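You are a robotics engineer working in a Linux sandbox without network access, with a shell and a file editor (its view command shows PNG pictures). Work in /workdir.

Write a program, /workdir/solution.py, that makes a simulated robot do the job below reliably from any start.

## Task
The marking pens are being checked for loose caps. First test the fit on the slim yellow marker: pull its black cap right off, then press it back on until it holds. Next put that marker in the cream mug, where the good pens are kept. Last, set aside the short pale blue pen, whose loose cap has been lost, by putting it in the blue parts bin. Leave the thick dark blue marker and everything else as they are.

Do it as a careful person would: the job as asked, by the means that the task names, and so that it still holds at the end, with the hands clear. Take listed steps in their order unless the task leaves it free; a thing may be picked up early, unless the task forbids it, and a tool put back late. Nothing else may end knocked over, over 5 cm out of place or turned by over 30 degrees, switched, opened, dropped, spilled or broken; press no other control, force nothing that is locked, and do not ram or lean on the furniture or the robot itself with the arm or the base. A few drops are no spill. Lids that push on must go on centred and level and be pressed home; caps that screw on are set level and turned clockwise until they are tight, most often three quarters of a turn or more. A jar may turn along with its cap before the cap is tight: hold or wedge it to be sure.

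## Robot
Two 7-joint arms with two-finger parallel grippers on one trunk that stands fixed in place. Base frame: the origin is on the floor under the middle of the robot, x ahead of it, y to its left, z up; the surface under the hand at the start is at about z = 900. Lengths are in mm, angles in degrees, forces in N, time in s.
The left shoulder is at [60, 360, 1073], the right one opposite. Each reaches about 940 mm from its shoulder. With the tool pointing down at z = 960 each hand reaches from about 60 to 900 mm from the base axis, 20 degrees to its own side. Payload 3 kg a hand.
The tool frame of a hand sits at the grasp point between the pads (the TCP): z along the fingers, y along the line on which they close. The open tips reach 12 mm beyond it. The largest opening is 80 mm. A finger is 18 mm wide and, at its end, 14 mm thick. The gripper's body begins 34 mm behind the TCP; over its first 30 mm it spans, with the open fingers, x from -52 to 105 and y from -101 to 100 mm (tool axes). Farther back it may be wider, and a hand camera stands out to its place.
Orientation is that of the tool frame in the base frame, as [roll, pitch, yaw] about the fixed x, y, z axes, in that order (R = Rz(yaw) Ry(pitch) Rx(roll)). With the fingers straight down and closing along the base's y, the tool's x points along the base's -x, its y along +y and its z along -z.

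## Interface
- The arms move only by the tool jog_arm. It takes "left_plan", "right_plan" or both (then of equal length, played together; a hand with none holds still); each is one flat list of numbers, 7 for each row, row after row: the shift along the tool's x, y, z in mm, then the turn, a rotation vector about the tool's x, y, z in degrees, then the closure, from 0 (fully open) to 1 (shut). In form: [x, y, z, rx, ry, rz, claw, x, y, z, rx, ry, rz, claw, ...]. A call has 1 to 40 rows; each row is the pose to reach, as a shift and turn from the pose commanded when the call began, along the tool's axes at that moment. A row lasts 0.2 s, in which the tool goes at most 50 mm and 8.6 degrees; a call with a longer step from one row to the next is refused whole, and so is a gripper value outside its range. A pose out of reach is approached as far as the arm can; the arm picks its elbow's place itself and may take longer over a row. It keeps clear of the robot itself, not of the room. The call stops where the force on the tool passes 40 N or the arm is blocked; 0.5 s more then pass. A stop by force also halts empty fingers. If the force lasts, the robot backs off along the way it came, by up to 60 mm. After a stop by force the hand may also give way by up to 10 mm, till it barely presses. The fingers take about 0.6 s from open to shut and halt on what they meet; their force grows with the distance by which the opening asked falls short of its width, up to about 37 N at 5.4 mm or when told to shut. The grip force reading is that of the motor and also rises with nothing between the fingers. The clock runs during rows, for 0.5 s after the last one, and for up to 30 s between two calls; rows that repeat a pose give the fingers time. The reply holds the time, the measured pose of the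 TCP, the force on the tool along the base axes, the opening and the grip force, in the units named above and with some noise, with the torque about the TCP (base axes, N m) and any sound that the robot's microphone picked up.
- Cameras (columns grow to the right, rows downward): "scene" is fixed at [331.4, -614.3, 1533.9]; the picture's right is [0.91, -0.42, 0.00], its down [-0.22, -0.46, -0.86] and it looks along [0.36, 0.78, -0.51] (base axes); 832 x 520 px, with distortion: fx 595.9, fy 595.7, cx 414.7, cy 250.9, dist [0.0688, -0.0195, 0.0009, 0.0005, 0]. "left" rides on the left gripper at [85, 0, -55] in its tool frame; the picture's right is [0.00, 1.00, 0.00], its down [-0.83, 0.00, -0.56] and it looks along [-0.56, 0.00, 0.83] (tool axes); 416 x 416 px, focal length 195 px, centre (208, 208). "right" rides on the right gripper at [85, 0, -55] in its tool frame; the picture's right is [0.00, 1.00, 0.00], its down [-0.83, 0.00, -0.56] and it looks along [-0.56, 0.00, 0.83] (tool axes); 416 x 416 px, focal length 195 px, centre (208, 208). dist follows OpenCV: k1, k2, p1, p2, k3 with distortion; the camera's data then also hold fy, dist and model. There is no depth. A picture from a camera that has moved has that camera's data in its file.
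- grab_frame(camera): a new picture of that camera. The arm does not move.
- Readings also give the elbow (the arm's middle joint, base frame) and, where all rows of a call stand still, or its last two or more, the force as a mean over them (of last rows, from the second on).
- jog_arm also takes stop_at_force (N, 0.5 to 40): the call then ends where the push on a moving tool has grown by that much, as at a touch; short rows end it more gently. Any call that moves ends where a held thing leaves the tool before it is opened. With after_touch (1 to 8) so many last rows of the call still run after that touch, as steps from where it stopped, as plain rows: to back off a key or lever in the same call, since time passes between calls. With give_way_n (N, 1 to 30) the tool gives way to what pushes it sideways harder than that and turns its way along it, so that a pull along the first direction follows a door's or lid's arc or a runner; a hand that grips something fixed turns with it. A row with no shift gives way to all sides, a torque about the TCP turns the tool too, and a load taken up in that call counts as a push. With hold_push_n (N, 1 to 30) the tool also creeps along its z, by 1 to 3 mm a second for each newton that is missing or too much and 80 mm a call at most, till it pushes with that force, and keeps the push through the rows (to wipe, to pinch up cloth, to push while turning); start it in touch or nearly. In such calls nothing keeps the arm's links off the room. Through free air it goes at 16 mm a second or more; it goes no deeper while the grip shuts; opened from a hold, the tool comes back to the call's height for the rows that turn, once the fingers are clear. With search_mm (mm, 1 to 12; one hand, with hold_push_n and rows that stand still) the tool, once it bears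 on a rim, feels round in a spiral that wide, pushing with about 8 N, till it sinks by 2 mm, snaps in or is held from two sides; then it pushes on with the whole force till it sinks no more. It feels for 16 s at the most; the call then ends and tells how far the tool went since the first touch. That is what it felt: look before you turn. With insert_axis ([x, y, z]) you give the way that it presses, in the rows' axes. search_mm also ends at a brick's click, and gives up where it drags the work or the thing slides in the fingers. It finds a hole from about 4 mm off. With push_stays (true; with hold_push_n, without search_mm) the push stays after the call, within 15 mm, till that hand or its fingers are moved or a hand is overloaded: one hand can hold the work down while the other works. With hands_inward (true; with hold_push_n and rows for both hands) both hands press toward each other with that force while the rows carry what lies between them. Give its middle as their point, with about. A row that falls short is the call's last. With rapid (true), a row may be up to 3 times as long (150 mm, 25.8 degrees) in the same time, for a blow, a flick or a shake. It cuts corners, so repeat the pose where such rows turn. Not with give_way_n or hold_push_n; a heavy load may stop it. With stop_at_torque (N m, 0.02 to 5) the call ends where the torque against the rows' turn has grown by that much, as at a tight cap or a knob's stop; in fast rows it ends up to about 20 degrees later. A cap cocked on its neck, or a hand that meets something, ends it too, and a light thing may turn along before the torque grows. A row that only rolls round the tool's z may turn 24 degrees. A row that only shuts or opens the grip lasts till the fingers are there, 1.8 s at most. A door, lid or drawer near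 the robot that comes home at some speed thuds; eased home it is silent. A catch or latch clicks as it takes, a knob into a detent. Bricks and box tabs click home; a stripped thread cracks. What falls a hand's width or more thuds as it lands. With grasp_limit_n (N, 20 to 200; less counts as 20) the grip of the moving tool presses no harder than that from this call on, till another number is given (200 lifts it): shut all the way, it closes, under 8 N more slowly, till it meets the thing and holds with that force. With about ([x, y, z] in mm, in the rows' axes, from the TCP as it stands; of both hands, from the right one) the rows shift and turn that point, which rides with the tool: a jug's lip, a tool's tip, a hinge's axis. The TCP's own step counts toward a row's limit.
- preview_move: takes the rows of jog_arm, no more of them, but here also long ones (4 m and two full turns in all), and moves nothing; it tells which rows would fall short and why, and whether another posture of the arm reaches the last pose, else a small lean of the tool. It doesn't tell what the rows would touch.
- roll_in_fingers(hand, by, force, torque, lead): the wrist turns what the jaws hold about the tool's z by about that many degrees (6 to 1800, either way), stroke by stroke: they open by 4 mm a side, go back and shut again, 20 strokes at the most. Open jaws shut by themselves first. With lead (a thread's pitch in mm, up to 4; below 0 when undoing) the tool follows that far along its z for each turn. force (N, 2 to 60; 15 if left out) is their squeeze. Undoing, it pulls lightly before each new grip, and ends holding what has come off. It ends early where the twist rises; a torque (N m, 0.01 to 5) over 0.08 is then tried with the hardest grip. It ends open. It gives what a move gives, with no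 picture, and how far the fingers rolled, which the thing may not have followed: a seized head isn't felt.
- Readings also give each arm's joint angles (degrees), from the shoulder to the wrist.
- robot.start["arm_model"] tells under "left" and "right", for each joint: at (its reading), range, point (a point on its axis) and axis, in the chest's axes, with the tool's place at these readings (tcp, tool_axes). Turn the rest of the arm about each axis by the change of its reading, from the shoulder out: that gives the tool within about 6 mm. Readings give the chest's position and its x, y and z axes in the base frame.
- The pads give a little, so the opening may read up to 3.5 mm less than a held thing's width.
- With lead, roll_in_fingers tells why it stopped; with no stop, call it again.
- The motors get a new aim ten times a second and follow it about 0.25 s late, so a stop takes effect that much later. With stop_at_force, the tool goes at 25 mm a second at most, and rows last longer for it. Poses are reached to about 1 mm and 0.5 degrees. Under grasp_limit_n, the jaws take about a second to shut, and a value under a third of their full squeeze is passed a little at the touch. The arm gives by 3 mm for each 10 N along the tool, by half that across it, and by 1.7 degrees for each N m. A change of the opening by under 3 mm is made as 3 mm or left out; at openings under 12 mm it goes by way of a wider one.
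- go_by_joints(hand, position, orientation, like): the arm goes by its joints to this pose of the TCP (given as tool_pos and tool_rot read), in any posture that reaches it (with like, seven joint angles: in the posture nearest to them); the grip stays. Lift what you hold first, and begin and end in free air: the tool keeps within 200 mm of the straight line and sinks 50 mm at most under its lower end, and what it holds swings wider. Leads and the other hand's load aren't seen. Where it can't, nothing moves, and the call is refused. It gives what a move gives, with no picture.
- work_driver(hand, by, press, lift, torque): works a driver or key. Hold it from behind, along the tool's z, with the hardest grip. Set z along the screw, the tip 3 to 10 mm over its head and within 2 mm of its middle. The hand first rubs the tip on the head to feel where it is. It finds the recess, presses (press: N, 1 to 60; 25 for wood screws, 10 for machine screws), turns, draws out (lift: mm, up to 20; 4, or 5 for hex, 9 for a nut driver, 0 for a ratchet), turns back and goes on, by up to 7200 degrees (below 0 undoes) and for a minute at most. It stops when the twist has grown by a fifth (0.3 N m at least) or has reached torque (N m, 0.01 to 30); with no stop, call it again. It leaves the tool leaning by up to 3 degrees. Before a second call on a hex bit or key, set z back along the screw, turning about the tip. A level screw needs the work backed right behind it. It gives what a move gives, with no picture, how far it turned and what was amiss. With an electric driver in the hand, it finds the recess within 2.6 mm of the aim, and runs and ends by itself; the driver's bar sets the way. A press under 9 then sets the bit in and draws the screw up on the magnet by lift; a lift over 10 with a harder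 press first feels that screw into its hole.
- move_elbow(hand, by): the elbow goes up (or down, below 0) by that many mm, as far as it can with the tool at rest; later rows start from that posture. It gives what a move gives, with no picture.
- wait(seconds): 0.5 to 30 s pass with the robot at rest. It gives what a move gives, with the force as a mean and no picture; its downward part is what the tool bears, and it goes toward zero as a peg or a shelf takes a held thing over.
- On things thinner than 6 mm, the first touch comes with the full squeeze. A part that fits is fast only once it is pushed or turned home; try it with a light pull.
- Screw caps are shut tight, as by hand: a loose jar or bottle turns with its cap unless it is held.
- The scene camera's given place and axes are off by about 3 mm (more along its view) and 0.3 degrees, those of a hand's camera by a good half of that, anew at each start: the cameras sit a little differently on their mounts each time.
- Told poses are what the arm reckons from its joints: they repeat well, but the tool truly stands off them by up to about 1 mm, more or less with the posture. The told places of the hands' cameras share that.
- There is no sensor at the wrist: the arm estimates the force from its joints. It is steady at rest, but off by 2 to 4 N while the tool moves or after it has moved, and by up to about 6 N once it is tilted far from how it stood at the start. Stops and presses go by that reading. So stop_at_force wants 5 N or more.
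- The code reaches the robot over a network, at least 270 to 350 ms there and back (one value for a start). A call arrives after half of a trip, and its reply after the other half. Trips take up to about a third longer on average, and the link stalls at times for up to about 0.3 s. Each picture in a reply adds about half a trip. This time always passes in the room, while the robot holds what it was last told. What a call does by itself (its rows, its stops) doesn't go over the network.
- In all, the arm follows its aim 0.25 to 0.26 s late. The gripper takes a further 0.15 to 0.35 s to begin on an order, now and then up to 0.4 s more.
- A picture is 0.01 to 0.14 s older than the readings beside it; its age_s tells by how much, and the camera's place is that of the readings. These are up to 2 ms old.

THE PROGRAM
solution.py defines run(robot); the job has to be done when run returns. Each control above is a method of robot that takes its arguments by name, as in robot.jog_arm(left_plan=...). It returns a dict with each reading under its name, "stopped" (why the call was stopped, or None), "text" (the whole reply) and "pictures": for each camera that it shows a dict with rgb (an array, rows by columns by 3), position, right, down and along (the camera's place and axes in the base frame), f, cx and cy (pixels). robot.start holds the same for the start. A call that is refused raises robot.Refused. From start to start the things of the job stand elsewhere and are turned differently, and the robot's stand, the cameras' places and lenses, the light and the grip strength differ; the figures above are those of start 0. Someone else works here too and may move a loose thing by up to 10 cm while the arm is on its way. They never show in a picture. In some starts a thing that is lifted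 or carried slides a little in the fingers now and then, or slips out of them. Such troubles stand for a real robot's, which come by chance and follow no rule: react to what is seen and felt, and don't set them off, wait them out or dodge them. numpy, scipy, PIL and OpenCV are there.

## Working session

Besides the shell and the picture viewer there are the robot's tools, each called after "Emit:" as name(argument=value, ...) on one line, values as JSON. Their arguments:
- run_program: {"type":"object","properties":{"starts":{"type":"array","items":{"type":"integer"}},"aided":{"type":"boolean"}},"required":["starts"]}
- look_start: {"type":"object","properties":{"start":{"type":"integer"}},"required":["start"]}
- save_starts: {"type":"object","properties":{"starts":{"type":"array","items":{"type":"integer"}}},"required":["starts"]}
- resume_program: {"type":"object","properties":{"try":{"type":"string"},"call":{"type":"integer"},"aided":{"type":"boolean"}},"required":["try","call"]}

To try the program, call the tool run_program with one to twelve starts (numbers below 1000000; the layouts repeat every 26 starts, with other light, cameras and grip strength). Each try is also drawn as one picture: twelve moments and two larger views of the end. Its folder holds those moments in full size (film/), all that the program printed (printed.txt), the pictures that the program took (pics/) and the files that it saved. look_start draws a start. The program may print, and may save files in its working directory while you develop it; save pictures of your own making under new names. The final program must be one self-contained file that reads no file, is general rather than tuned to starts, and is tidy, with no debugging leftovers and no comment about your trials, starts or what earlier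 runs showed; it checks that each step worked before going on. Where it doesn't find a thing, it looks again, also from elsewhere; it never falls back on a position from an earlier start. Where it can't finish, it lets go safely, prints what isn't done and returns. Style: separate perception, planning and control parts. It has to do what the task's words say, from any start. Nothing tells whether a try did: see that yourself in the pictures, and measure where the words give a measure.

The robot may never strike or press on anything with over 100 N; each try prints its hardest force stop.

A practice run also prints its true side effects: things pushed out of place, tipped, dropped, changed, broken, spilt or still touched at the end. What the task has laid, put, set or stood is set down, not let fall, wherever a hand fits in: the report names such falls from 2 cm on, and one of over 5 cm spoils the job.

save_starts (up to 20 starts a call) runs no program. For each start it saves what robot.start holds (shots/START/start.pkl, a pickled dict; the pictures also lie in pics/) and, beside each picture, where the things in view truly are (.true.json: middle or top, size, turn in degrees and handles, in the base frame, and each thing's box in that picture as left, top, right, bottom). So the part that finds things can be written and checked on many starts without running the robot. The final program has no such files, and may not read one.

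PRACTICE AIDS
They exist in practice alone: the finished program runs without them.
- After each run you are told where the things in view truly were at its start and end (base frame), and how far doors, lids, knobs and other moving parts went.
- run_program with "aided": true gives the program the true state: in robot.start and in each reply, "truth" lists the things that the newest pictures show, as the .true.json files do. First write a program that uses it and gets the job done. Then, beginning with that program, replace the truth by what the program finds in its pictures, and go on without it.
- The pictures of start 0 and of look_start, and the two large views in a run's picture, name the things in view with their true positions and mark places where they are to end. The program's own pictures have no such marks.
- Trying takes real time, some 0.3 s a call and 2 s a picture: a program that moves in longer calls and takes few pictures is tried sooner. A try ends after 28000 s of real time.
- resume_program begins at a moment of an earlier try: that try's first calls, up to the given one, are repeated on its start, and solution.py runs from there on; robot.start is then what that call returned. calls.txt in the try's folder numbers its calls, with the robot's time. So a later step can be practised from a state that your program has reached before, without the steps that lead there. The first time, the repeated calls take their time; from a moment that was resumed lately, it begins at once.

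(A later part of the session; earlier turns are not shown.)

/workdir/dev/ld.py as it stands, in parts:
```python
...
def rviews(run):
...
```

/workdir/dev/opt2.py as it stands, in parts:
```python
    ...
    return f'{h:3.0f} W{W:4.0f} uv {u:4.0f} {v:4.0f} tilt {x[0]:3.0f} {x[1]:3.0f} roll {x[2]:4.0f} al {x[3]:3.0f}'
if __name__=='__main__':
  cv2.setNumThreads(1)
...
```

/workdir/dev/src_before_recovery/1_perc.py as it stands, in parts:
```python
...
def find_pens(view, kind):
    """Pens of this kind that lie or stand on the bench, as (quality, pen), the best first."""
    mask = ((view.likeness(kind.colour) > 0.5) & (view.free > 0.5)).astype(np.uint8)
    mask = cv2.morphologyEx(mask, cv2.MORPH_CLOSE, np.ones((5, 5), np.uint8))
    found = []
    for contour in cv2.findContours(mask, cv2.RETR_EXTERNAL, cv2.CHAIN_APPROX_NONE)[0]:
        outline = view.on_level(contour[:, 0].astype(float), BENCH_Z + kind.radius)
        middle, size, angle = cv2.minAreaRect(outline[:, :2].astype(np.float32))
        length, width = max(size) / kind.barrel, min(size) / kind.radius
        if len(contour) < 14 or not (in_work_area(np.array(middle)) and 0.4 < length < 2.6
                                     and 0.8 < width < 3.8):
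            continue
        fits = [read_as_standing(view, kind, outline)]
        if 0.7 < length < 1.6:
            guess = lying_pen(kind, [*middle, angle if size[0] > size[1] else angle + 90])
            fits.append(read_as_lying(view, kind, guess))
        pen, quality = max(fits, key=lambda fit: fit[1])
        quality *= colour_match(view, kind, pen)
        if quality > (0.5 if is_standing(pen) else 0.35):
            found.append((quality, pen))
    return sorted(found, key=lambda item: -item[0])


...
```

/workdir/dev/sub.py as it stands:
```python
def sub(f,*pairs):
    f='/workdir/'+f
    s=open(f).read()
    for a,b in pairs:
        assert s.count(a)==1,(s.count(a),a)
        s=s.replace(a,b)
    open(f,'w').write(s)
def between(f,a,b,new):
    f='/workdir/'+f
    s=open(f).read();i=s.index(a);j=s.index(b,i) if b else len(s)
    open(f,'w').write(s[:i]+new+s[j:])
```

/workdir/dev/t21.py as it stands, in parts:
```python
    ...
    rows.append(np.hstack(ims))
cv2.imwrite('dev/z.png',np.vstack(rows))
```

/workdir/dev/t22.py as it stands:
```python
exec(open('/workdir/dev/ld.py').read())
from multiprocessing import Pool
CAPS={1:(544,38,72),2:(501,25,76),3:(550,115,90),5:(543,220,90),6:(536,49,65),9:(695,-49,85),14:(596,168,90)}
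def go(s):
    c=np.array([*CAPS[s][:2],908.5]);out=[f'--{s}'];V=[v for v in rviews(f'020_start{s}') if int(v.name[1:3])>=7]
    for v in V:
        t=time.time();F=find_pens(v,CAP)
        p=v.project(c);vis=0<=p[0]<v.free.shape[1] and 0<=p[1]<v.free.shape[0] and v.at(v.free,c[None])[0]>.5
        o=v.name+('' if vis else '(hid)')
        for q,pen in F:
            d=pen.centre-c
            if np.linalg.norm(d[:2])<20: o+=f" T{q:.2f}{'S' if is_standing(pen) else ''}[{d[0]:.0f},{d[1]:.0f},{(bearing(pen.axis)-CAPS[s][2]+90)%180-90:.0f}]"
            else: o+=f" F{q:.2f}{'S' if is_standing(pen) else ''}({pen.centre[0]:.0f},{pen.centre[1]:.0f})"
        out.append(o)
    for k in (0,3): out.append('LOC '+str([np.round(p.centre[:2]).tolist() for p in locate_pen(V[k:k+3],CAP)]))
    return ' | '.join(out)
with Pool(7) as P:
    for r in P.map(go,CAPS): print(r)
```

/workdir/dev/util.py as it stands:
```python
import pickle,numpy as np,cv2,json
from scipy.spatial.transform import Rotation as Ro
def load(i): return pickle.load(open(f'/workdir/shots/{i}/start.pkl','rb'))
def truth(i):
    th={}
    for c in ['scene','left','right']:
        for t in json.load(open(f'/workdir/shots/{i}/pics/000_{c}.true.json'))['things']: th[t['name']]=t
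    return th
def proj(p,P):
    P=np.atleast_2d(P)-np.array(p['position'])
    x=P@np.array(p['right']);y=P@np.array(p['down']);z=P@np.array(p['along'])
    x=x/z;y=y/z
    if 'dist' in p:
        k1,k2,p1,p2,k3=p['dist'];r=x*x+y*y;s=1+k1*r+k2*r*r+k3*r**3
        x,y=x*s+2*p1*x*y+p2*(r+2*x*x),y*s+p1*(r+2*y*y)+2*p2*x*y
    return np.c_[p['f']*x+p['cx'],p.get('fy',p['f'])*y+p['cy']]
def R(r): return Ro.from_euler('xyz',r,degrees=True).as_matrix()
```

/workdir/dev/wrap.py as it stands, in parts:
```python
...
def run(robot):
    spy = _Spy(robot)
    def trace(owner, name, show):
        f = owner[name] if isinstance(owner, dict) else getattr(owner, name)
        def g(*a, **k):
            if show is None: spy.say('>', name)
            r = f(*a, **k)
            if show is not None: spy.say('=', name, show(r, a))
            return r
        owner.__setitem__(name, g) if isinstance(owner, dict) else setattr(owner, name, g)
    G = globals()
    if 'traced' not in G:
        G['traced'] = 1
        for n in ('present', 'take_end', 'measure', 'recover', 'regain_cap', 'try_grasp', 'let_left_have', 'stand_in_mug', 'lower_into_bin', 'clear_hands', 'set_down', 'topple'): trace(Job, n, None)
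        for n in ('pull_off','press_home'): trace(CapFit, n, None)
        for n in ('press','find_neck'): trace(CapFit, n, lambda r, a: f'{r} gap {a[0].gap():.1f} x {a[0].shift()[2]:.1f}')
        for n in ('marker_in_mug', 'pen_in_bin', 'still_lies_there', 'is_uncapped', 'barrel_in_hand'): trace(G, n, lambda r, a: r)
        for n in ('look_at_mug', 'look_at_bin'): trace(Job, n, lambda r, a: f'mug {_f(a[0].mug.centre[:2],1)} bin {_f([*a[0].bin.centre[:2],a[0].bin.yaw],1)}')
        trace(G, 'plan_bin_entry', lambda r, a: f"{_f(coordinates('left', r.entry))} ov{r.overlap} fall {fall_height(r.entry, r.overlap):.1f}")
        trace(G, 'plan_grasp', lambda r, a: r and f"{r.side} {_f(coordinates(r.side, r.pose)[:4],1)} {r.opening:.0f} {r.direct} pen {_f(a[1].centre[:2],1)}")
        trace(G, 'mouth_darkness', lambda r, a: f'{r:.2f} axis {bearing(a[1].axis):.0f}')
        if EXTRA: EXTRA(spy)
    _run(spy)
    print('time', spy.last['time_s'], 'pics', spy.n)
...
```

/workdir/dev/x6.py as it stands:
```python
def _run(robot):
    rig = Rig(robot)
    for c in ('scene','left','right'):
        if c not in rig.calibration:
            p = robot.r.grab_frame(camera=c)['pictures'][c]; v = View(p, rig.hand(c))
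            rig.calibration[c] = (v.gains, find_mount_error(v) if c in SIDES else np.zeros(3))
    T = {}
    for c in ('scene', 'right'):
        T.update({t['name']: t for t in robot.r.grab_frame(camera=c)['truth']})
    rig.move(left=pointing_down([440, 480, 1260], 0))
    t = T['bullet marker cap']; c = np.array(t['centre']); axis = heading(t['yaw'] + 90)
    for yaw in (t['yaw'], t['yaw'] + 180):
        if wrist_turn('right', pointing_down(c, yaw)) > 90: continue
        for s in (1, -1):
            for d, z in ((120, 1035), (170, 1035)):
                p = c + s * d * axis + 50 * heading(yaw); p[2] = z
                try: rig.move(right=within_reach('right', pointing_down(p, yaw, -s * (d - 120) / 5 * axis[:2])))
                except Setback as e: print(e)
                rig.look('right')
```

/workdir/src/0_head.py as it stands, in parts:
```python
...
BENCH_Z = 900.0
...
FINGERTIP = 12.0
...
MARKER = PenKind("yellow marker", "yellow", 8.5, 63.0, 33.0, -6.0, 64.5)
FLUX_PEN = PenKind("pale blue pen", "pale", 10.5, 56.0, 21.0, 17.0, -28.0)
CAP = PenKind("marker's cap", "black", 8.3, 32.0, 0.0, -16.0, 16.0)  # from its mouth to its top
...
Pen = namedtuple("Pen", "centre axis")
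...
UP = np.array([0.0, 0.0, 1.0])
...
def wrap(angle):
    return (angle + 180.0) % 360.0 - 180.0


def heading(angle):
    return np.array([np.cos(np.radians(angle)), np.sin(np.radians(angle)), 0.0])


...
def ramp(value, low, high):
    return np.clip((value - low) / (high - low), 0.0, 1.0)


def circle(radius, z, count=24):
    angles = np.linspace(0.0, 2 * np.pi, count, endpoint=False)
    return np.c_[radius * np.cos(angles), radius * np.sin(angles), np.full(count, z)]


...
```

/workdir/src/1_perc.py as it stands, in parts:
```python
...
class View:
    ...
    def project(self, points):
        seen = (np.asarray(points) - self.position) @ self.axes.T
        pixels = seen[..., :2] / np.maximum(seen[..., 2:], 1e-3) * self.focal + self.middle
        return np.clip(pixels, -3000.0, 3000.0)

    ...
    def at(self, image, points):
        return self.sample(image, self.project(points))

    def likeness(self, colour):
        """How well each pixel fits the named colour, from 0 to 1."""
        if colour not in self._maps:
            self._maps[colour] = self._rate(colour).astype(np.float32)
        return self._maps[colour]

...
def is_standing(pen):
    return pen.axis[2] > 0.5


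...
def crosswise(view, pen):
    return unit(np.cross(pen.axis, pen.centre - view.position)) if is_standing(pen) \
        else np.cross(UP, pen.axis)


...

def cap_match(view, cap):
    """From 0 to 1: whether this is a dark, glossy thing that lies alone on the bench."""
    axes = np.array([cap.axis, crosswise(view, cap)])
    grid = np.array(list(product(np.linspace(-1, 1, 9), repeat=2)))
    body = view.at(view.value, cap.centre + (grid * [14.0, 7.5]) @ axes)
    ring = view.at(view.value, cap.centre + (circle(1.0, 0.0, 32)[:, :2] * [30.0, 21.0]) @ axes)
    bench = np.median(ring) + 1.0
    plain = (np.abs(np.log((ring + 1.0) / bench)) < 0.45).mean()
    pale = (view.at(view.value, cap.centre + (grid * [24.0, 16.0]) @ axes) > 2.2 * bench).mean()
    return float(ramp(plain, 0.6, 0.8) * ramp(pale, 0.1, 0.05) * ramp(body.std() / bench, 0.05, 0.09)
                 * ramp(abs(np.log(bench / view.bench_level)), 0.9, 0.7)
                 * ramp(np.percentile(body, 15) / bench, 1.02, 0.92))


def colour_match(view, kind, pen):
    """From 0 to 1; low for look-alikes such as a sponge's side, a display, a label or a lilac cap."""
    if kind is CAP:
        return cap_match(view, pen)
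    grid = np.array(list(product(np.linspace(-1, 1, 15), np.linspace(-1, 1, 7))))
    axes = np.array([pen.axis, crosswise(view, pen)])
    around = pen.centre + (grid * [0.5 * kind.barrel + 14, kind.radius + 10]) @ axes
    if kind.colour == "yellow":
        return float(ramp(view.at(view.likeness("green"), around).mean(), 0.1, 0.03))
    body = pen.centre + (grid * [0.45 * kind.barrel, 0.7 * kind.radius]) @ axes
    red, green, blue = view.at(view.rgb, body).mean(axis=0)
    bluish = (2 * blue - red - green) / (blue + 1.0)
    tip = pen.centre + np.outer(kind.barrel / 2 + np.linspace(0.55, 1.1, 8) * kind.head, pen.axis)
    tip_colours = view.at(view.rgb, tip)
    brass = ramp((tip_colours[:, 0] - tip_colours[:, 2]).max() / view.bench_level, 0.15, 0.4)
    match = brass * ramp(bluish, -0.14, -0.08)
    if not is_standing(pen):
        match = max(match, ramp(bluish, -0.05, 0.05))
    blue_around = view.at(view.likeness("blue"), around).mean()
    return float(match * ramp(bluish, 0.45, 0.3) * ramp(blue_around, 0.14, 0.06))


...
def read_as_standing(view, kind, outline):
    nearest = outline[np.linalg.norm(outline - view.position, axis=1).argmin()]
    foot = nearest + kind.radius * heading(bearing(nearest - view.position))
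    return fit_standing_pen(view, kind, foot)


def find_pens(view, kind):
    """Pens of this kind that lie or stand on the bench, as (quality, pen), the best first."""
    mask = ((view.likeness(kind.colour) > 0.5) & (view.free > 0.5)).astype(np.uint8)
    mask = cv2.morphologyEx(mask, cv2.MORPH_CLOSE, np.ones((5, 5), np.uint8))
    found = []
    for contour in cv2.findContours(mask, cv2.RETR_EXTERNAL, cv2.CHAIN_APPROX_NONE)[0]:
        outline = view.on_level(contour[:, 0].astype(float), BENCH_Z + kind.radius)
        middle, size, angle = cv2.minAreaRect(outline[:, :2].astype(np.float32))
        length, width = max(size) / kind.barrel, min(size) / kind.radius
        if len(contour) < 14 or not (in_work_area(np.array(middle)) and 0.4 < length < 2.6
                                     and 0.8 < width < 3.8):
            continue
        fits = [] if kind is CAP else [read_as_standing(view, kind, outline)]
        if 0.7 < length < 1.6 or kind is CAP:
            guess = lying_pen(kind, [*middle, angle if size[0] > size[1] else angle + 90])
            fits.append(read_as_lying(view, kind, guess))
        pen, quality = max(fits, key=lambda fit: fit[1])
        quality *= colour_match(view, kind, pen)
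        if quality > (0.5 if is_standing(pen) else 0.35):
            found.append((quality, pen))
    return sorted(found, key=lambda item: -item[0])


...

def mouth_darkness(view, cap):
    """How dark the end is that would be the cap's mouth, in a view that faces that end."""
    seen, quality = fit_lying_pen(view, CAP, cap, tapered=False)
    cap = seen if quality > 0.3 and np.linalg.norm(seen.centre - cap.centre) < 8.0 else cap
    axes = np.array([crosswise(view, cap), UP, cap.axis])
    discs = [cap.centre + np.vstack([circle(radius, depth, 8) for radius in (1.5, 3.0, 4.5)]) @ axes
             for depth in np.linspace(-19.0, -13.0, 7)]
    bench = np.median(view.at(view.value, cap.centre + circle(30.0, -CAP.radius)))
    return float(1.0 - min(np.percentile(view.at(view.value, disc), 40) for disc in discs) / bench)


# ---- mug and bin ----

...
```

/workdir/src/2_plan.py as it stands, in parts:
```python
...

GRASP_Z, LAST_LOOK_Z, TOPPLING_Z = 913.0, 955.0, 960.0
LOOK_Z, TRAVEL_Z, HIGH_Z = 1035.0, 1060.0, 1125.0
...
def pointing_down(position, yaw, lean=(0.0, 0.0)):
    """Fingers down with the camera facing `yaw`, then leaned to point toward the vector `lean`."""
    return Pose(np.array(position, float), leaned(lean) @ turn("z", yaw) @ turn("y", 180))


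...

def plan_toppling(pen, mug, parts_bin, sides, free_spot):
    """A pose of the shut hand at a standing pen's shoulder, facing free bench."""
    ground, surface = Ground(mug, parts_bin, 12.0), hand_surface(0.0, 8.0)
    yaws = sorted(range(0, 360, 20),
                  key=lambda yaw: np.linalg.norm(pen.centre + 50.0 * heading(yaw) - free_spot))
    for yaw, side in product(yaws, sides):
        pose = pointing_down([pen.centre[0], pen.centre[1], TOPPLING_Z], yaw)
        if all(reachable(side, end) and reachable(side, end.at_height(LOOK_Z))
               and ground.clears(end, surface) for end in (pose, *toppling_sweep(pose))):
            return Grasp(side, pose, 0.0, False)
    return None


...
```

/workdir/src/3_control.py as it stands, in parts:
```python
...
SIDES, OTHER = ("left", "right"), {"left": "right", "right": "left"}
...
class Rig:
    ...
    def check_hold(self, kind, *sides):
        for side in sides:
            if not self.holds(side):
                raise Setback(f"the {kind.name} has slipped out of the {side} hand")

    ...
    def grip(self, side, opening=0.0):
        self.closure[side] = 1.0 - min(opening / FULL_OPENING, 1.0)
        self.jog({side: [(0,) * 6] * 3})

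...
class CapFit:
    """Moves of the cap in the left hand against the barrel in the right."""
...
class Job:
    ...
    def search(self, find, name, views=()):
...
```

View /workdir/runs/021_start1/film.png

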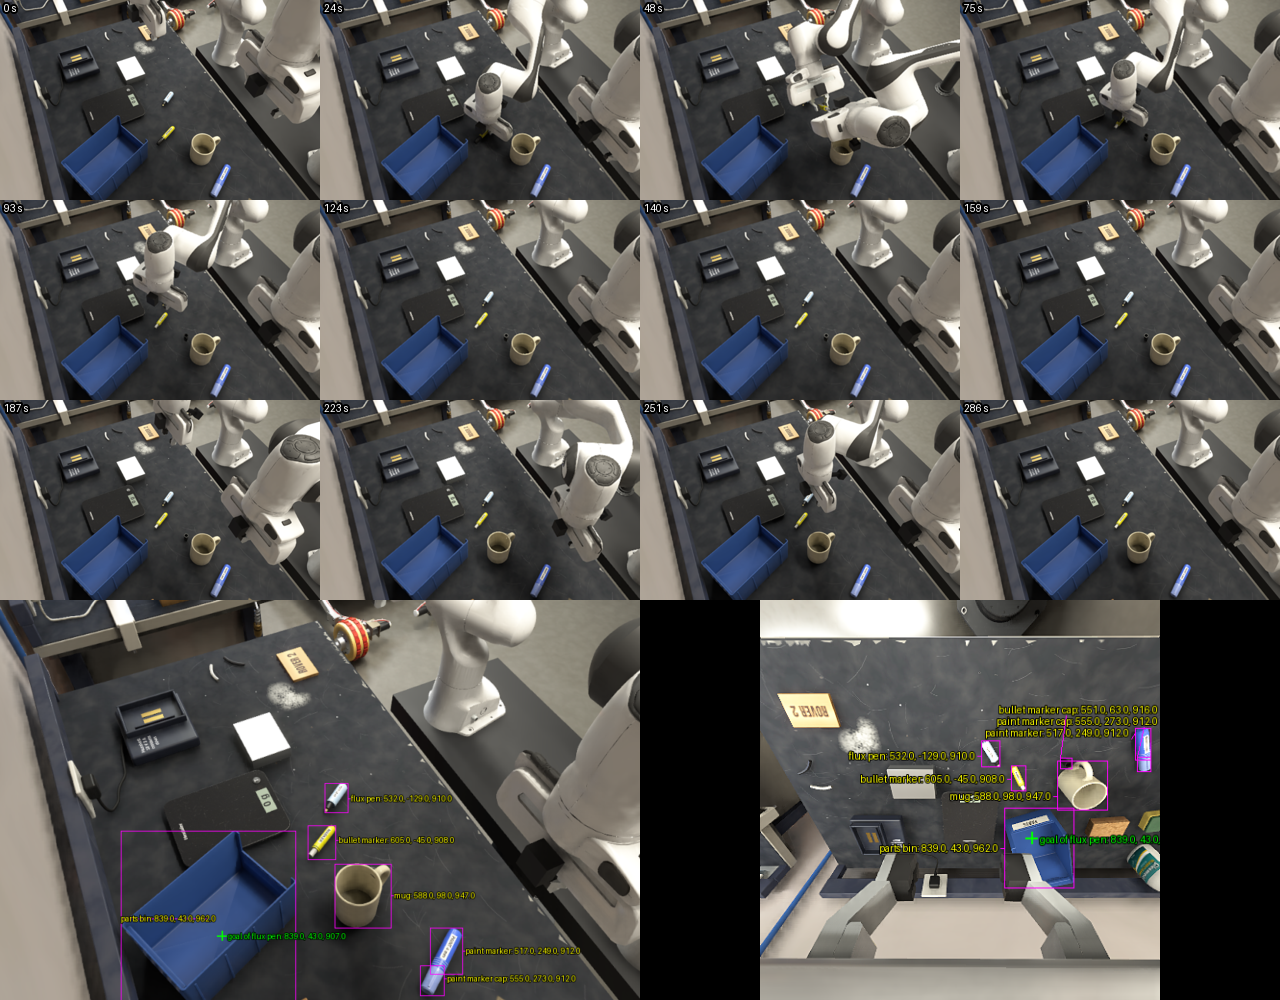

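```bash
cd /workdir && cat > dev/t24.py <<'EOF'
exec(open('/workdir/dev/ld.py').read())
import re
def cases(runs):
  for r in runs:
    L=open(f'runs/{r}/log.txt').read().split('\n');V={v.name:v for v in rviews(r)};out=[]
    for i,l in enumerate(L):
        if l.startswith('= mouth_darkness'):
            v=V[re.search(r'PIC (\S+)',L[i-1]).group(1)]
            out.append((v,float(l.split()[-1]),np.array(v.T['bullet marker cap']['centre']),float(l.split()[2])))
    for k in range(0,len(out),2): yield r,out[k:k+2]
if __name__=='__main__':
  ims=[]
  for r,pair in cases([x.split('/')[1] for x in sorted(glob.glob('runs/021*'))]):
    row=[]
    for v,a,c,d in pair:
        p=v.project(c);im=cv2.getRectSubPix(v.rgb[...,::-1]*(150/v.bench_level),(56,56),tuple(map(float,p)))
        im=np.clip(cv2.resize(im,(224,224),interpolation=cv2.INTER_CUBIC),0,255).astype(np.uint8)
        cv2.putText(im,f'{r[9:]} {d}',(3,14),0,.5,(0,255,255));row.append(im)
    ims.append(np.vstack(row))
  cv2.imwrite('dev/z.png',np.hstack(ims))
EOF
python3 dev/t24.py
```

```text
(no output)
```

View /workdir/dev/z.png

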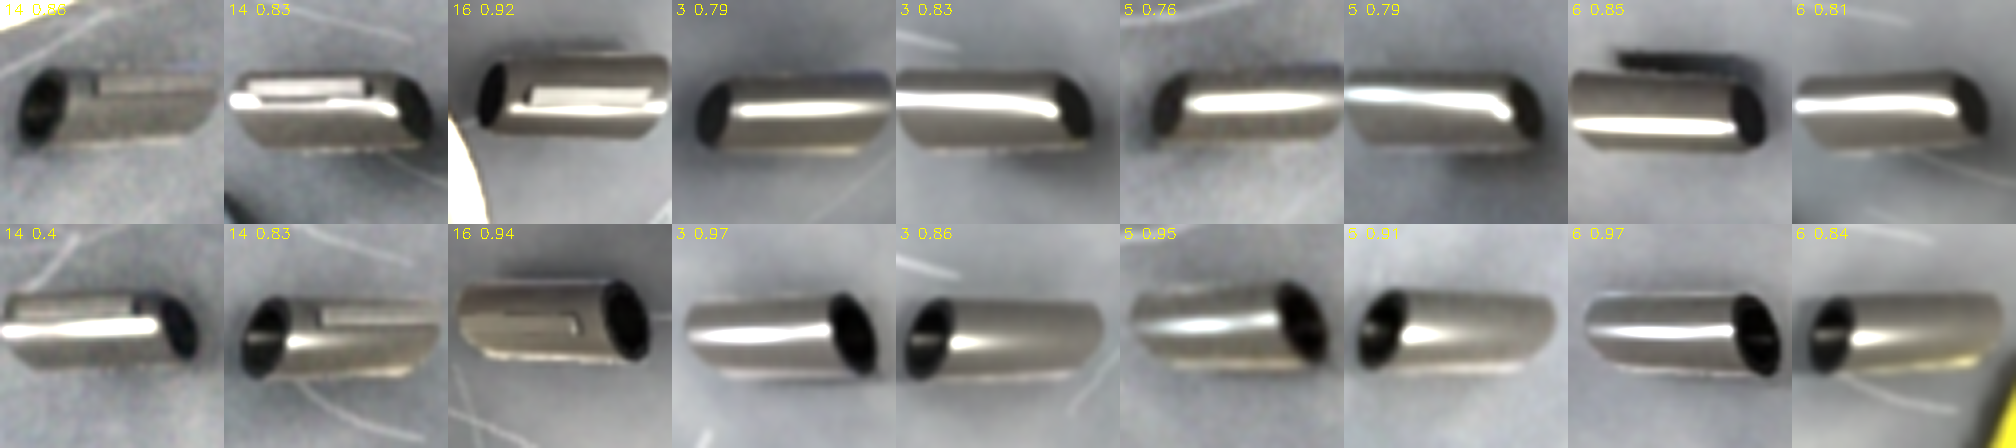

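```bash
cd /workdir && python3 - <<'EOF'
import sys; sys.path.insert(0,'dev')
from sub import sub, between
between('src/1_perc.py','def mouth_darkness(view, cap):','# ---- mug and bin ----','''def mouth_area(view, cap):
    """The dark area, in square mm, of the end that would be the cap's mouth; its top is smaller."""
    grid = np.array(list(product(np.arange(-11.0, 11.5), np.arange(-20.0, 20.5))))
    end = cap.centre - CAP.barrel / 2 * cap.axis + grid @ [crosswise(view, cap), UP]
    bench = np.median(view.at(view.value, cap.centre + circle(30.0, -CAP.radius)))
    return float(ramp(view.at(view.value, end) / bench, 0.4, 0.15).sum())


''')
sub('src/3_control.py',('mouth_darkness','mouth_area'))
sub('dev/wrap.py',("'mouth_darkness'","'mouth_area'"))
sub('src/1_perc.py',('''        fits = [] if kind is CAP else [read_as_standing(view, kind, outline)]
        if 0.7 < length < 1.6 or kind is CAP:
''','''        fits = [read_as_standing(view, kind, outline)]
        if 0.7 < length < 1.6 or kind is CAP:
'''))
EOF
cat > dev/t25.py <<'EOF'
__name__='x';exec(open('/workdir/dev/t24.py').read())
for r,pair in cases([x.split('/')[1] for x in sorted(glob.glob('runs/021*'))]):
    print(r,[[round(mouth_area(v,Pen(c+dx*heading(a),heading(a)))) for dx in (-4,0,4)] for v,a,c,d in pair])
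c=np.array([551,63,916])
for v in rviews('021_start1')[7:45]:
    F=find_pens(v,CAP);print(v.name,*[f"{q:.2f}{'S' if is_standing(p) else ''}({p.centre[0]:.0f},{p.centre[1]:.0f})" for q,p in F],end=' | ')
EOF
python3 dev/t25.py; echo; python3 dev/t22.py | sed 's/ | p[0-9]*_[a-z]*\((hid)\)\?\( |\)/ |/g'
```

```text
021_start14 [[122, 129, 137], [84, 89, 98]]
021_start14 [[82, 87, 95], [108, 115, 123]]
021_start16 [[109, 124, 137], [154, 163, 175]]
021_start3 [[62, 66, 70], [159, 170, 184]]
021_start3 [[72, 79, 86], [123, 131, 139]]
021_start5 [[45, 46, 51], [136, 146, 158]]
021_start5 [[49, 55, 62], [125, 135, 143]]
021_start6 [[103, 120, 146], [170, 185, 197]]
021_start6 [[63, 67, 67], [107, 113, 119]]
p08_left | p09_right 0.70S(551,66) | p10_scene 0.62S(551,56) 0.49(566,-116) | p11_left | p12_right | p13_right 0.57(659,-104) | p14_scene 0.50S(552,57) 0.42(567,-110) | p15_left 0.50(807,145) 0.49(757,114) | p16_right 0.71S(552,67) | p17_right | p18_scene | p19_left 0.54(672,-108) | p20_right 0.64S(561,-107) 0.61S(550,65) | p21_right 0.49(659,-102) | p22_scene 0.65S(550,56) | p23_left | p24_right 0.56S(556,74) | p25_left 0.54(821,-98) 0.53S(556,-110) | p26_scene 0.48(795,-379) | p27_left 0.39(773,125) | p28_right 0.60S(562,-107) 0.38(765,27) | p29_left | p30_scene 0.58S(552,56) 0.56(802,-381) | p31_left | p32_right 0.77S(560,-108) 0.55S(551,65) | p33_scene 0.54S(551,55) 0.37(802,-373) | p34_left | p35_right 0.67S(559,-109) 0.56S(551,66) 0.35(781,-373) | p36_scene 0.53S(489,-303) 0.40(802,-376) | p37_left | p38_right | p39_scene 0.43(790,-380) | p40_left | p41_right 0.82S(552,68) | p42_scene 0.65(427,225) | p43_left | p44_right 0.54(648,-116) | p45_right | 
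--1 | p07_scene T0.79[-3,-10,6] F0.41(800,-378) | p09_right F0.78S(558,-109) T0.49[-1,4,1] | p10_scene T0.77[-3,-10,5] | p12_right T0.57[-1,3,4] F0.53S(562,-108) F0.35(897,-369) | p13_right T0.84[-1,1,1] F0.36(763,114) | p14_right T0.84[-0,-0,2] | p15_right T0.81[-5,-1,2] | p16_right T0.67[-4,-2,-0] | p17_right T0.88[0,1,-1] | p18_right T0.41[0,0,1] | p19_right T0.81S[-6,-8,-72] F0.39(445,215) | p20_right T0.50[-2,1,-7] | LOC [[541.0, 28.0], [558.0, -109.0]] | LOC [[541.0, 28.0], [562.0, -108.0]]
--2 | p07_scene T0.68[8,-8,1] | p08_left T0.89[1,-4,-1] | p09_right T0.82[1,-0,1] | p10_scene T0.69[7,-8,-2] | p11_left T0.89[-0,-4,-3] | p12_right T0.86[1,0,-2] F0.60S(561,-110) | p13_right T0.86[2,-3,-1] | p14_right T0.54[2,-4,-1] | p15_right T0.78[0,1,-0] | p16_right T0.70[1,1,-2] | p17_right T0.84[-1,-2,1] | p18_right T0.42[0,-2,20] | p19_right T0.73[3,0,-3] | p20_right T0.55[2,-1,-1] | LOC [[502.0, 21.0]] | LOC [[501.0, 21.0], [561.0, -110.0]]
--3 | p08_left T0.82[2,0,-8] | p09_right T0.84[3,5,-1] F0.63S(558,-160) | p10_scene T0.68[-2,6,11] | p11_left T0.76[2,-1,-1] | p12_right T0.86[3,6,-5] F0.55S(563,-159) F0.42(782,-430) | p13_right T0.79[1,1,-3] | p14_right T0.77[2,-0,-2] | p15_right T0.81[2,-0,-3] | p17_right | p19_right T0.84[4,5,-5] | LOC [[553.0, 120.0], [558.0, -160.0]] | LOC [[553.0, 121.0], [563.0, -159.0]]
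--5 | p08_left T0.72[-2,2,3] | p09_right T0.78[1,4,-2] | p10_scene T0.69[-4,8,21] | p11_left T0.67[-2,0,3] | p12_right(hid) F0.53S(562,-59) | LOC [[544.0, 224.0]] | LOC [[539.0, 228.0], [562.0, -59.0]]
--6 | p07_scene T0.82[-1,-5,-8] | p09_right T0.75[1,2,2] | p10_scene T0.82[-1,-5,-5] F0.40(802,373) F0.36(866,-30) | p12_right T0.93[1,2,-0] F0.51S(562,-109) | p13_right T0.85[1,1,1] F0.42(666,-105) | p15_right T0.80[-1,2,-1] | LOC [[535.0, 44.0]] | LOC [[537.0, 51.0], [562.0, -109.0], [866.0, -30.0]]
--9 | p07_scene T0.74S[7,12,-85] F0.42(620,-145) F0.39(853,-406) | p09_right T0.86[-1,1,3] F0.74S(611,-157) | p10_scene T0.74[6,6,3] F0.39(857,-407) F0.39(620,-145) | p12_right T0.88[-1,0,2] F0.57S(609,-158) F0.47(949,-433) | p13_right T0.68[-2,2,2] | p14_right T0.59[-2,1,8] | p15_right T0.42[-1,-2,4] | p17_right T0.73[2,1,1] | p19_right T0.75[-3,-1,3] | LOC [[694.0, -48.0], [611.0, -157.0]] | LOC [[694.0, -49.0], [609.0, -158.0]]
--14 | p07_scene T0.72[3,4,-7] | p08_left T0.69[-1,-3,-14] | p10_scene | p12_right F0.41(762,-472) | p13_right T0.80[-0,-3,-0] | p14_right T0.76[-1,-2,-1] | p15_right T0.78[-0,0,0] | p16_right T0.74[0,1,-3] | p18_right(hid) | p19_right T0.75[-1,4,-4] F0.39(699,-110) | LOC [[599.0, 172.0]] | LOC []
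```

```bash
cd /workdir && python3 - <<'EOF'
import sys; sys.path.insert(0,'dev')
from sub import sub, between
between('src/1_perc.py','def cap_match(view, cap):','def colour_match(','''def cap_match(view, cap):
    """From 0 to 1: whether this is a dark, glossy thing on plain bench, and not the pale pen's head."""
    axes = np.array([cap.axis, crosswise(view, cap)])
    grid = np.array(list(product(np.linspace(-1, 1, 9), repeat=2)))
    body = view.at(view.value, cap.centre + (grid * [14.0, 7.5]) @ axes)
    ring = view.at(view.value, cap.centre + (circle(1.0, 0.0, 32)[:, :2] * [30.0, 21.0]) @ axes)
    bench = np.median(ring) + 1.0
    plain = (np.abs(np.log((ring + 1.0) / bench)) < 0.45).mean()
    nearby = np.vstack([circle(radius, BENCH_Z + FLUX_PEN.radius, 32) for radius in (20, 25, 30)])
    pale = view.at(view.likeness("pale"), nearby + cap.centre * [1, 1, 0]).mean()
    return float(ramp(plain, 0.65, 0.9) * ramp(pale, 0.1, 0.05) * ramp(body.std() / bench, 0.05, 0.09)
                 * ramp(abs(np.log(bench / view.bench_level)), 0.9, 0.7)
                 * ramp(np.percentile(body, 15) / bench, 1.02, 0.92))


''')
sub('src/2_plan.py',('GRASP_Z, LAST_LOOK_Z, TOPPLING_Z = 913.0, 955.0, 960.0','GRASP_Z, LAST_LOOK_Z = 913.0, 955.0'),
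('def plan_toppling(pen, mug','def plan_toppling(kind, pen, mug'),
('pointing_down([pen.centre[0], pen.centre[1], TOPPLING_Z], yaw)','pointing_down(pen.centre + (0.33 * kind.barrel + FINGERTIP) * UP, yaw)'))
sub('src/3_control.py',('plan_toppling(pen,','plan_toppling(kind, pen,'))
EOF
python3 dev/t25.py | tail -1 | sed 's/ p[0-9]*_[a-z]* |//g'; echo; python3 dev/t22.py | sed -E 's/ p[0-9]*_[a-z]*(\(hid\))? \|//g; s/\[-?[0-9]+,-?[0-9]+,-?[0-9]+\]//g; s/_(right|left|scene)//g'
cat > dev/x7.py <<'EOF'
def EXTRA(spy):
    # drop the cap or the barrel once, right after the pull; which one depends on the start
    pull = CapFit.pull_off; done = []
    mode = int(abs(spy.start['left_tool_pos'][0]) * 10) % len(DROP)
    def hooked(self):
        pull(self)
        if not done:
            done.append(1); print('drop', DROP[mode])
            for side in DROP[mode]: self.rig.grip(side, 40); self.rig.grip(side)
            self.rig.check_hold(MARKER, *SIDES)
    CapFit.pull_off = hooked
DROP = [['right'], ['right', 'left'], ['right']]
EOF
./mk.sh dev/wrap.py dev/x7.py
```

```text
p08_left | p09_right 0.70S(551,66) | p10_scene 0.56S(551,56) | p13_right 0.51(659,-104) | p14_scene 0.36(567,-110) | p15_left 0.50(807,145) 0.49(757,114) | p16_right 0.71S(552,67) | p19_left 0.35(672,-108) | p20_right 0.61S(550,65) | p21_right 0.49(659,-102) | p22_scene 0.58S(550,56) | p24_right 0.56S(556,74) | p26_scene 0.43(795,-379) | p27_left 0.39(773,125) | p30_scene 0.58S(552,56) 0.50(802,-381) | p32_right 0.55S(551,65) | p33_scene 0.54S(551,55) | p35_right 0.56S(551,66) 0.35(781,-373) | p39_scene 0.43(790,-380) | p41_right 0.82S(552,68) | p42_scene 0.42(427,225) | p44_right 0.54(648,-116) | 
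--1 | p07 T0.79 F0.41(800,-378) | p09 T0.49 | p10 T0.77 | p12 T0.57 F0.35(897,-369) | p13 T0.84 F0.36(763,114) | p14 T0.84 | p15 T0.81 | p16 T0.67 | p17 T0.88 | p19 T0.73S F0.51(445,215) | LOC [[541.0, 28.0]] | LOC [[541.0, 28.0]]
--2 | p07 T0.61 | p08 T0.89 | p09 T0.82 | p10 T0.54 | p11 T0.89 | p12 T0.86 | p13 T0.86 | p15 T0.78 | p16 T0.54 | p17 T0.84 | p18 T0.41 | p19 T0.73 | p20 T0.55 | LOC [[502.0, 21.0]] | LOC [[501.0, 21.0]]
--3 | p08 T0.82 | p09 T0.84 | p10 T0.68 | p11 T0.76 | p12 T0.86 F0.42(782,-430) | p13 T0.79 | p14 T0.77 | p19 T0.84 | LOC [[553.0, 120.0]] | LOC [[553.0, 121.0]]
--5 | p08 T0.72 | p09 T0.78 | p10 T0.54 | p11 T0.67 | LOC [[544.0, 224.0]] | LOC [[541.0, 220.0]]
--6 | p07 T0.82 | p09 T0.75 | p10 T0.82 | p12 T0.93 | p13 T0.85 F0.38(666,-105) | p15 T0.80 | LOC [[535.0, 44.0]] | LOC [[537.0, 51.0]]
--9 | p07 T0.66S | p09 T0.86 | p10 T0.74 F0.39(857,-407) | p12 T0.88 F0.47(949,-433) | p13 T0.68 | p14 T0.59 | p15 T0.42 | p17 T0.73 | p19 T0.75 | LOC [[694.0, -48.0]] | LOC [[694.0, -49.0]]
--14 | p07 T0.72 | p08 T0.69 | p12 F0.41(762,-472) | p13 T0.80 | p14 T0.76 | p15 T0.78 | p16 T0.74 | p19 T0.75 F0.39(699,-110) | LOC [[599.0, 172.0]] | LOC []
```

Emit:
run_program(starts=[4,7,10,13,18,19], aided=true)

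```text
start 4: the program ran to its end; ended at 238 s after 113 calls; force stops 0; side effects: none; picture: runs/022_start4/film.png
truly, at the start (base frame, mm): bullet marker middle [610.0, -32.0, 908.0], turned -90.0 degrees; mug middle [646.0, 110.0, 947.0], turned -85.0 degrees; flux pen middle [532.0, -179.0, 910.0], turned -67.0 degrees; parts bin middle [837.0, -3.0, 962.0], turned -77.0 degrees; aluminium block middle [610.0, -390.0, 915.0], turned -90.0 degrees; kitchen scale tare button middle [664.0, -285.0, 919.0], slid to -0.0 (shut 0.0, open 2.0); paint marker cap middle [555.0, 223.0, 912.0], turned -136.0 degrees; paint marker middle [517.0, 199.0, 912.0], turned -91.0 degrees; kitchen scale middle [750.0, -230.0, 909.0], turned -90.0 degrees; spray bottle trigger middle [883.0, 410.0, 1125.0], turned to -0.0 degrees (shut 0.0, open 20.0)
truly, at the end (base frame, mm): bullet marker middle [644.0, 131.0, 951.0], turned 137.0 degrees; mug middle [646.0, 110.0, 947.0], turned -85.0 degrees; flux pen middle [796.0, -8.0, 914.0], turned -76.0 degrees; parts bin middle [837.0, -3.0, 962.0], turned -77.0 degrees; bullet marker cap middle [644.0, 131.0, 986.0], turned 138.0 degrees; paint marker cap middle [555.0, 223.0, 912.0], turned -136.0 degrees; paint marker middle [517.0, 199.0, 912.0], turned -91.0 degrees; spray bottle trigger middle [883.0, 410.0, 1125.0], turned to -0.0 degrees (shut 0.0, open 20.0); guide rail middle [580.0, 550.0, 907.0], turned -90.0 degrees; sponge middle [750.0, 380.0, 916.0]; desk fan vanes middle [787.0, 614.0, 1165.0], turned to 0.0 degrees (shut 0.0, open 180.0)
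truly, parts that move: kitchen scale tare button slides from 0 (shut) to 2 (open) mm: -0 at the start, -0 to -0 on the way, -0 at the end; spray bottle trigger turns from 0 (shut) to 20 (open) degrees: -0 at the start, -0 to -0 on the way, -0 at the end; desk fan vanes turns from 0 (shut) to 180 (open) degrees: 0 at the start, 0 to 0 on the way, 0 at the end
drop ['right']
Setback: the yellow marker has slipped out of the right hand.
The job is done.
time 237.9 pics 21

start 7: the program ran to its end; ended at 322 s after 165 calls; force stops 0; side effects: none; picture: runs/022_start7/film.png
truly, at the start (base frame, mm): bullet marker middle [660.0, 18.0, 908.0], turned -90.0 degrees; mug middle [654.0, 372.0, 947.0], turned 5.0 degrees; flux pen middle [582.0, -129.0, 910.0], turned -67.0 degrees; parts bin middle [875.0, 36.0, 962.0], turned 99.0 degrees; kitchen scale tare button middle [714.0, -235.0, 919.0], slid to -0.0 (shut 0.0, open 2.0); paint marker middle [567.0, 249.0, 912.0], turned -91.0 degrees; aluminium block middle [660.0, -340.0, 915.0], turned -90.0 degrees; paint marker cap middle [605.0, 273.0, 912.0], turned -136.0 degrees; kitchen scale middle [800.0, -180.0, 909.0], turned -90.0 degrees; bullet marker cap middle [692.0, 33.0, 908.0], turned -134.0 degrees
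truly, at the end (base frame, mm): bullet marker middle [602.0, 80.0, 908.0], turned -8.0 degrees; mug middle [654.0, 372.0, 947.0], turned 5.0 degrees; flux pen middle [582.0, -129.0, 910.0], turned -67.0 degrees; parts bin middle [875.0, 36.0, 962.0], turned 99.0 degrees; paint marker middle [567.0, 248.0, 912.0], turned -87.0 degrees; paint marker cap middle [603.0, 274.0, 912.0], turned -132.0 degrees
truly, parts that move: kitchen scale tare button slides from 0 (shut) to 2 (open) mm: -0 at the start, -0 to -0 on the way, -0 at the end; spray bottle trigger turns from 0 (shut) to 20 (open) degrees: -0 at the start, -0 to -0 on the way, -0 at the end; desk fan vanes turns from 0 (shut) to 180 (open) degrees: 0 at the start, 0 to 0 on the way, 0 at the end; desk fan speed dial turns from 0 (shut) to 120 (open) degrees: 0 at the start, 0 to 0 on the way, 0 at the end
drop ['right', 'left']
Setback: the yellow marker has slipped out of the left hand.
Setback: the end of the marker's cap is not where it should be.
Stopping, because the marker's cap is nowhere to be seen.
Not done: test the marker's cap and put the marker in the mug; put the pale blue pen in the bin.
time 321.9 pics 67

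start 10: the program ran to its end; ended at 238 s after 113 calls; force stops 0; side effects: none; picture: runs/022_start10/film.png
truly, at the start (base frame, mm): bullet marker middle [660.0, 68.0, 908.0], turned -90.0 degrees; mug middle [560.0, 174.0, 947.0], turned -19.0 degrees; flux pen middle [582.0, -79.0, 910.0], turned -67.0 degrees; parts bin middle [900.0, 120.0, 962.0], turned -90.0 degrees; paint marker middle [567.0, 299.0, 912.0], turned -91.0 degrees; paint marker cap middle [605.0, 323.0, 912.0], turned -136.0 degrees; kitchen scale tare button middle [714.0, -185.0, 919.0], slid to -0.0 (shut 0.0, open 2.0); aluminium block middle [660.0, -290.0, 915.0], turned -90.0 degrees; bullet marker cap middle [692.0, 83.0, 908.0], turned -134.0 degrees
truly, at the end (base frame, mm): bullet marker middle [540.0, 184.0, 951.0], turned 137.0 degrees; mug middle [558.0, 175.0, 947.0], turned -21.0 degrees; flux pen middle [858.0, 141.0, 914.0], turned -63.0 degrees; parts bin middle [900.0, 120.0, 962.0], turned -90.0 degrees; bullet marker cap middle [540.0, 184.0, 986.0], turned 137.0 degrees; paint marker middle [567.0, 299.0, 912.0], turned -91.0 degrees; paint marker cap middle [605.0, 323.0, 912.0], turned -136.0 degrees
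truly, parts that move: kitchen scale tare button slides from 0 (shut) to 2 (open) mm: -0 at the start, -0 to -0 on the way, -0 at the end
drop ['right']
Setback: the yellow marker has slipped out of the right hand.
The job is done.
time 238.1 pics 21

start 13: the program ran to its end; ended at 510 s after 231 calls; force stops 0; side effects: flux pen was let fall 2 cm into its place; picture: runs/022_start13/film.png
truly, at the start (base frame, mm): bullet marker middle [660.0, 18.0, 908.0], turned -90.0 degrees; mug middle [716.0, 273.0, 947.0], turned -168.0 degrees; flux pen middle [582.0, -129.0, 910.0], turned -67.0 degrees; parts bin middle [932.0, 61.0, 962.0], turned -169.0 degrees; paint marker middle [567.0, 249.0, 912.0], turned -91.0 degrees; paint marker cap middle [605.0, 273.0, 912.0], turned -136.0 degrees; aluminium block middle [660.0, -340.0, 915.0], turned -90.0 degrees
truly, at the end (base frame, mm): mug middle [716.0, 273.0, 947.0], turned -168.0 degrees; flux pen middle [882.0, 119.0, 914.0], turned 42.0 degrees; parts bin middle [932.0, 61.0, 962.0], turned -169.0 degrees; paint marker middle [567.0, 249.0, 912.0], turned -91.0 degrees; paint marker cap middle [605.0, 273.0, 912.0], turned -136.0 degrees; bullet marker cap middle [732.0, 279.0, 986.0], turned 147.0 degrees
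truly, parts that move: spray bottle trigger turns from 0 (shut) to 20 (open) degrees: -0 at the start, -0 to -0 on the way, -0 at the end; desk fan vanes turns from 0 (shut) to 180 (open) degrees: 0 at the start, 0 to 0 on the way, 0 at the end; desk fan speed dial turns from 0 (shut) to 120 (open) degrees: 0 at the start, 0 to 0 on the way, 0 at the end; kitchen scale tare button slides from 0 (shut) to 2 (open) mm: -0 at the start, -0 to -0 on the way, -0 at the end
drop ['right']
Setback: the yellow marker has slipped out of the right hand.
Setback: the yellow marker has slipped out of the left hand.
The job is done.
time 509.7 pics 50

start 18: the program ran to its end; ended at 270 s after 125 calls; force stops 0; side effects: none; picture: runs/022_start18/film.png
truly, at the start (base frame, mm): bullet marker middle [610.0, 68.0, 908.0], turned -90.0 degrees; mug middle [663.0, 283.0, 947.0], turned -121.0 degrees; flux pen middle [532.0, -79.0, 910.0], turned -67.0 degrees; parts bin middle [850.0, 120.0, 962.0], turned -90.0 degrees; spray bottle trigger middle [883.0, 510.0, 1125.0], turned to -0.0 degrees (shut 0.0, open 20.0); paint marker cap middle [555.0, 323.0, 912.0], turned -136.0 degrees; paint marker middle [517.0, 299.0, 912.0], turned -91.0 degrees; desk fan vanes middle [787.0, 714.0, 1165.0], turned to 0.0 degrees (shut 0.0, open 180.0)
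truly, at the end (base frame, mm): mug middle [663.0, 283.0, 947.0], turned -121.0 degrees; flux pen middle [874.0, 113.0, 914.0], turned 78.0 degrees; parts bin middle [850.0, 120.0, 962.0], turned -90.0 degrees; bullet marker cap middle [672.0, 301.0, 986.0], turned 134.0 degrees; paint marker middle [517.0, 299.0, 912.0], turned -91.0 degrees; paint marker cap middle [555.0, 323.0, 912.0], turned -136.0 degrees; aluminium block middle [610.0, -290.0, 915.0], turned -90.0 degrees
truly, parts that move: spray bottle trigger turns from 0 (shut) to 20 (open) degrees: -0 at the start, -0 to -0 on the way, -0 at the end; desk fan vanes turns from 0 (shut) to 180 (open) degrees: 0 at the start, 0 to 0 on the way, 0 at the end; desk fan speed dial turns from 0 (shut) to 120 (open) degrees: 0 at the start, 0 to 0 on the way, 0 at the end; kitchen scale tare button slides from 0 (shut) to 2 (open) mm: -0 at the start, -0 to -0 on the way, -0 at the end
drop ['right']
Setback: the yellow marker has slipped out of the right hand.
The job is done.
time 270.0 pics 24

start 19: the program ran to its end; ended at 274 s after 122 calls; force stops 0; side effects: none; picture: runs/022_start19/film.png
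truly, at the start (base frame, mm): bullet marker middle [660.0, -32.0, 908.0], turned -90.0 degrees; mug middle [566.0, 82.0, 947.0], turned -152.0 degrees; flux pen middle [582.0, -179.0, 910.0], turned -67.0 degrees; parts bin middle [867.0, 46.0, 962.0], turned -106.0 degrees; paint marker middle [567.0, 199.0, 912.0], turned -91.0 degrees; paint marker cap middle [605.0, 223.0, 912.0], turned -136.0 degrees; kitchen scale tare button middle [714.0, -285.0, 919.0], slid to -0.0 (shut 0.0, open 2.0); aluminium block middle [660.0, -390.0, 915.0], turned -90.0 degrees
truly, at the end (base frame, mm): bullet marker middle [585.0, 91.0, 951.0], turned 124.0 degrees; mug middle [566.0, 82.0, 947.0], turned -152.0 degrees; flux pen middle [821.0, 83.0, 914.0], turned 133.0 degrees; parts bin middle [867.0, 46.0, 962.0], turned -106.0 degrees; bullet marker cap middle [585.0, 91.0, 986.0], turned 165.0 degrees; paint marker middle [567.0, 199.0, 912.0], turned -91.0 degrees; paint marker cap middle [605.0, 223.0, 912.0], turned -136.0 degrees
truly, parts that move: kitchen scale tare button slides from 0 (shut) to 2 (open) mm: -0 at the start, -0 to -0 on the way, -0 at the end
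drop ['right']
Setback: the yellow marker has slipped out of the right hand.
The job is done.
time 273.9 pics 21
```

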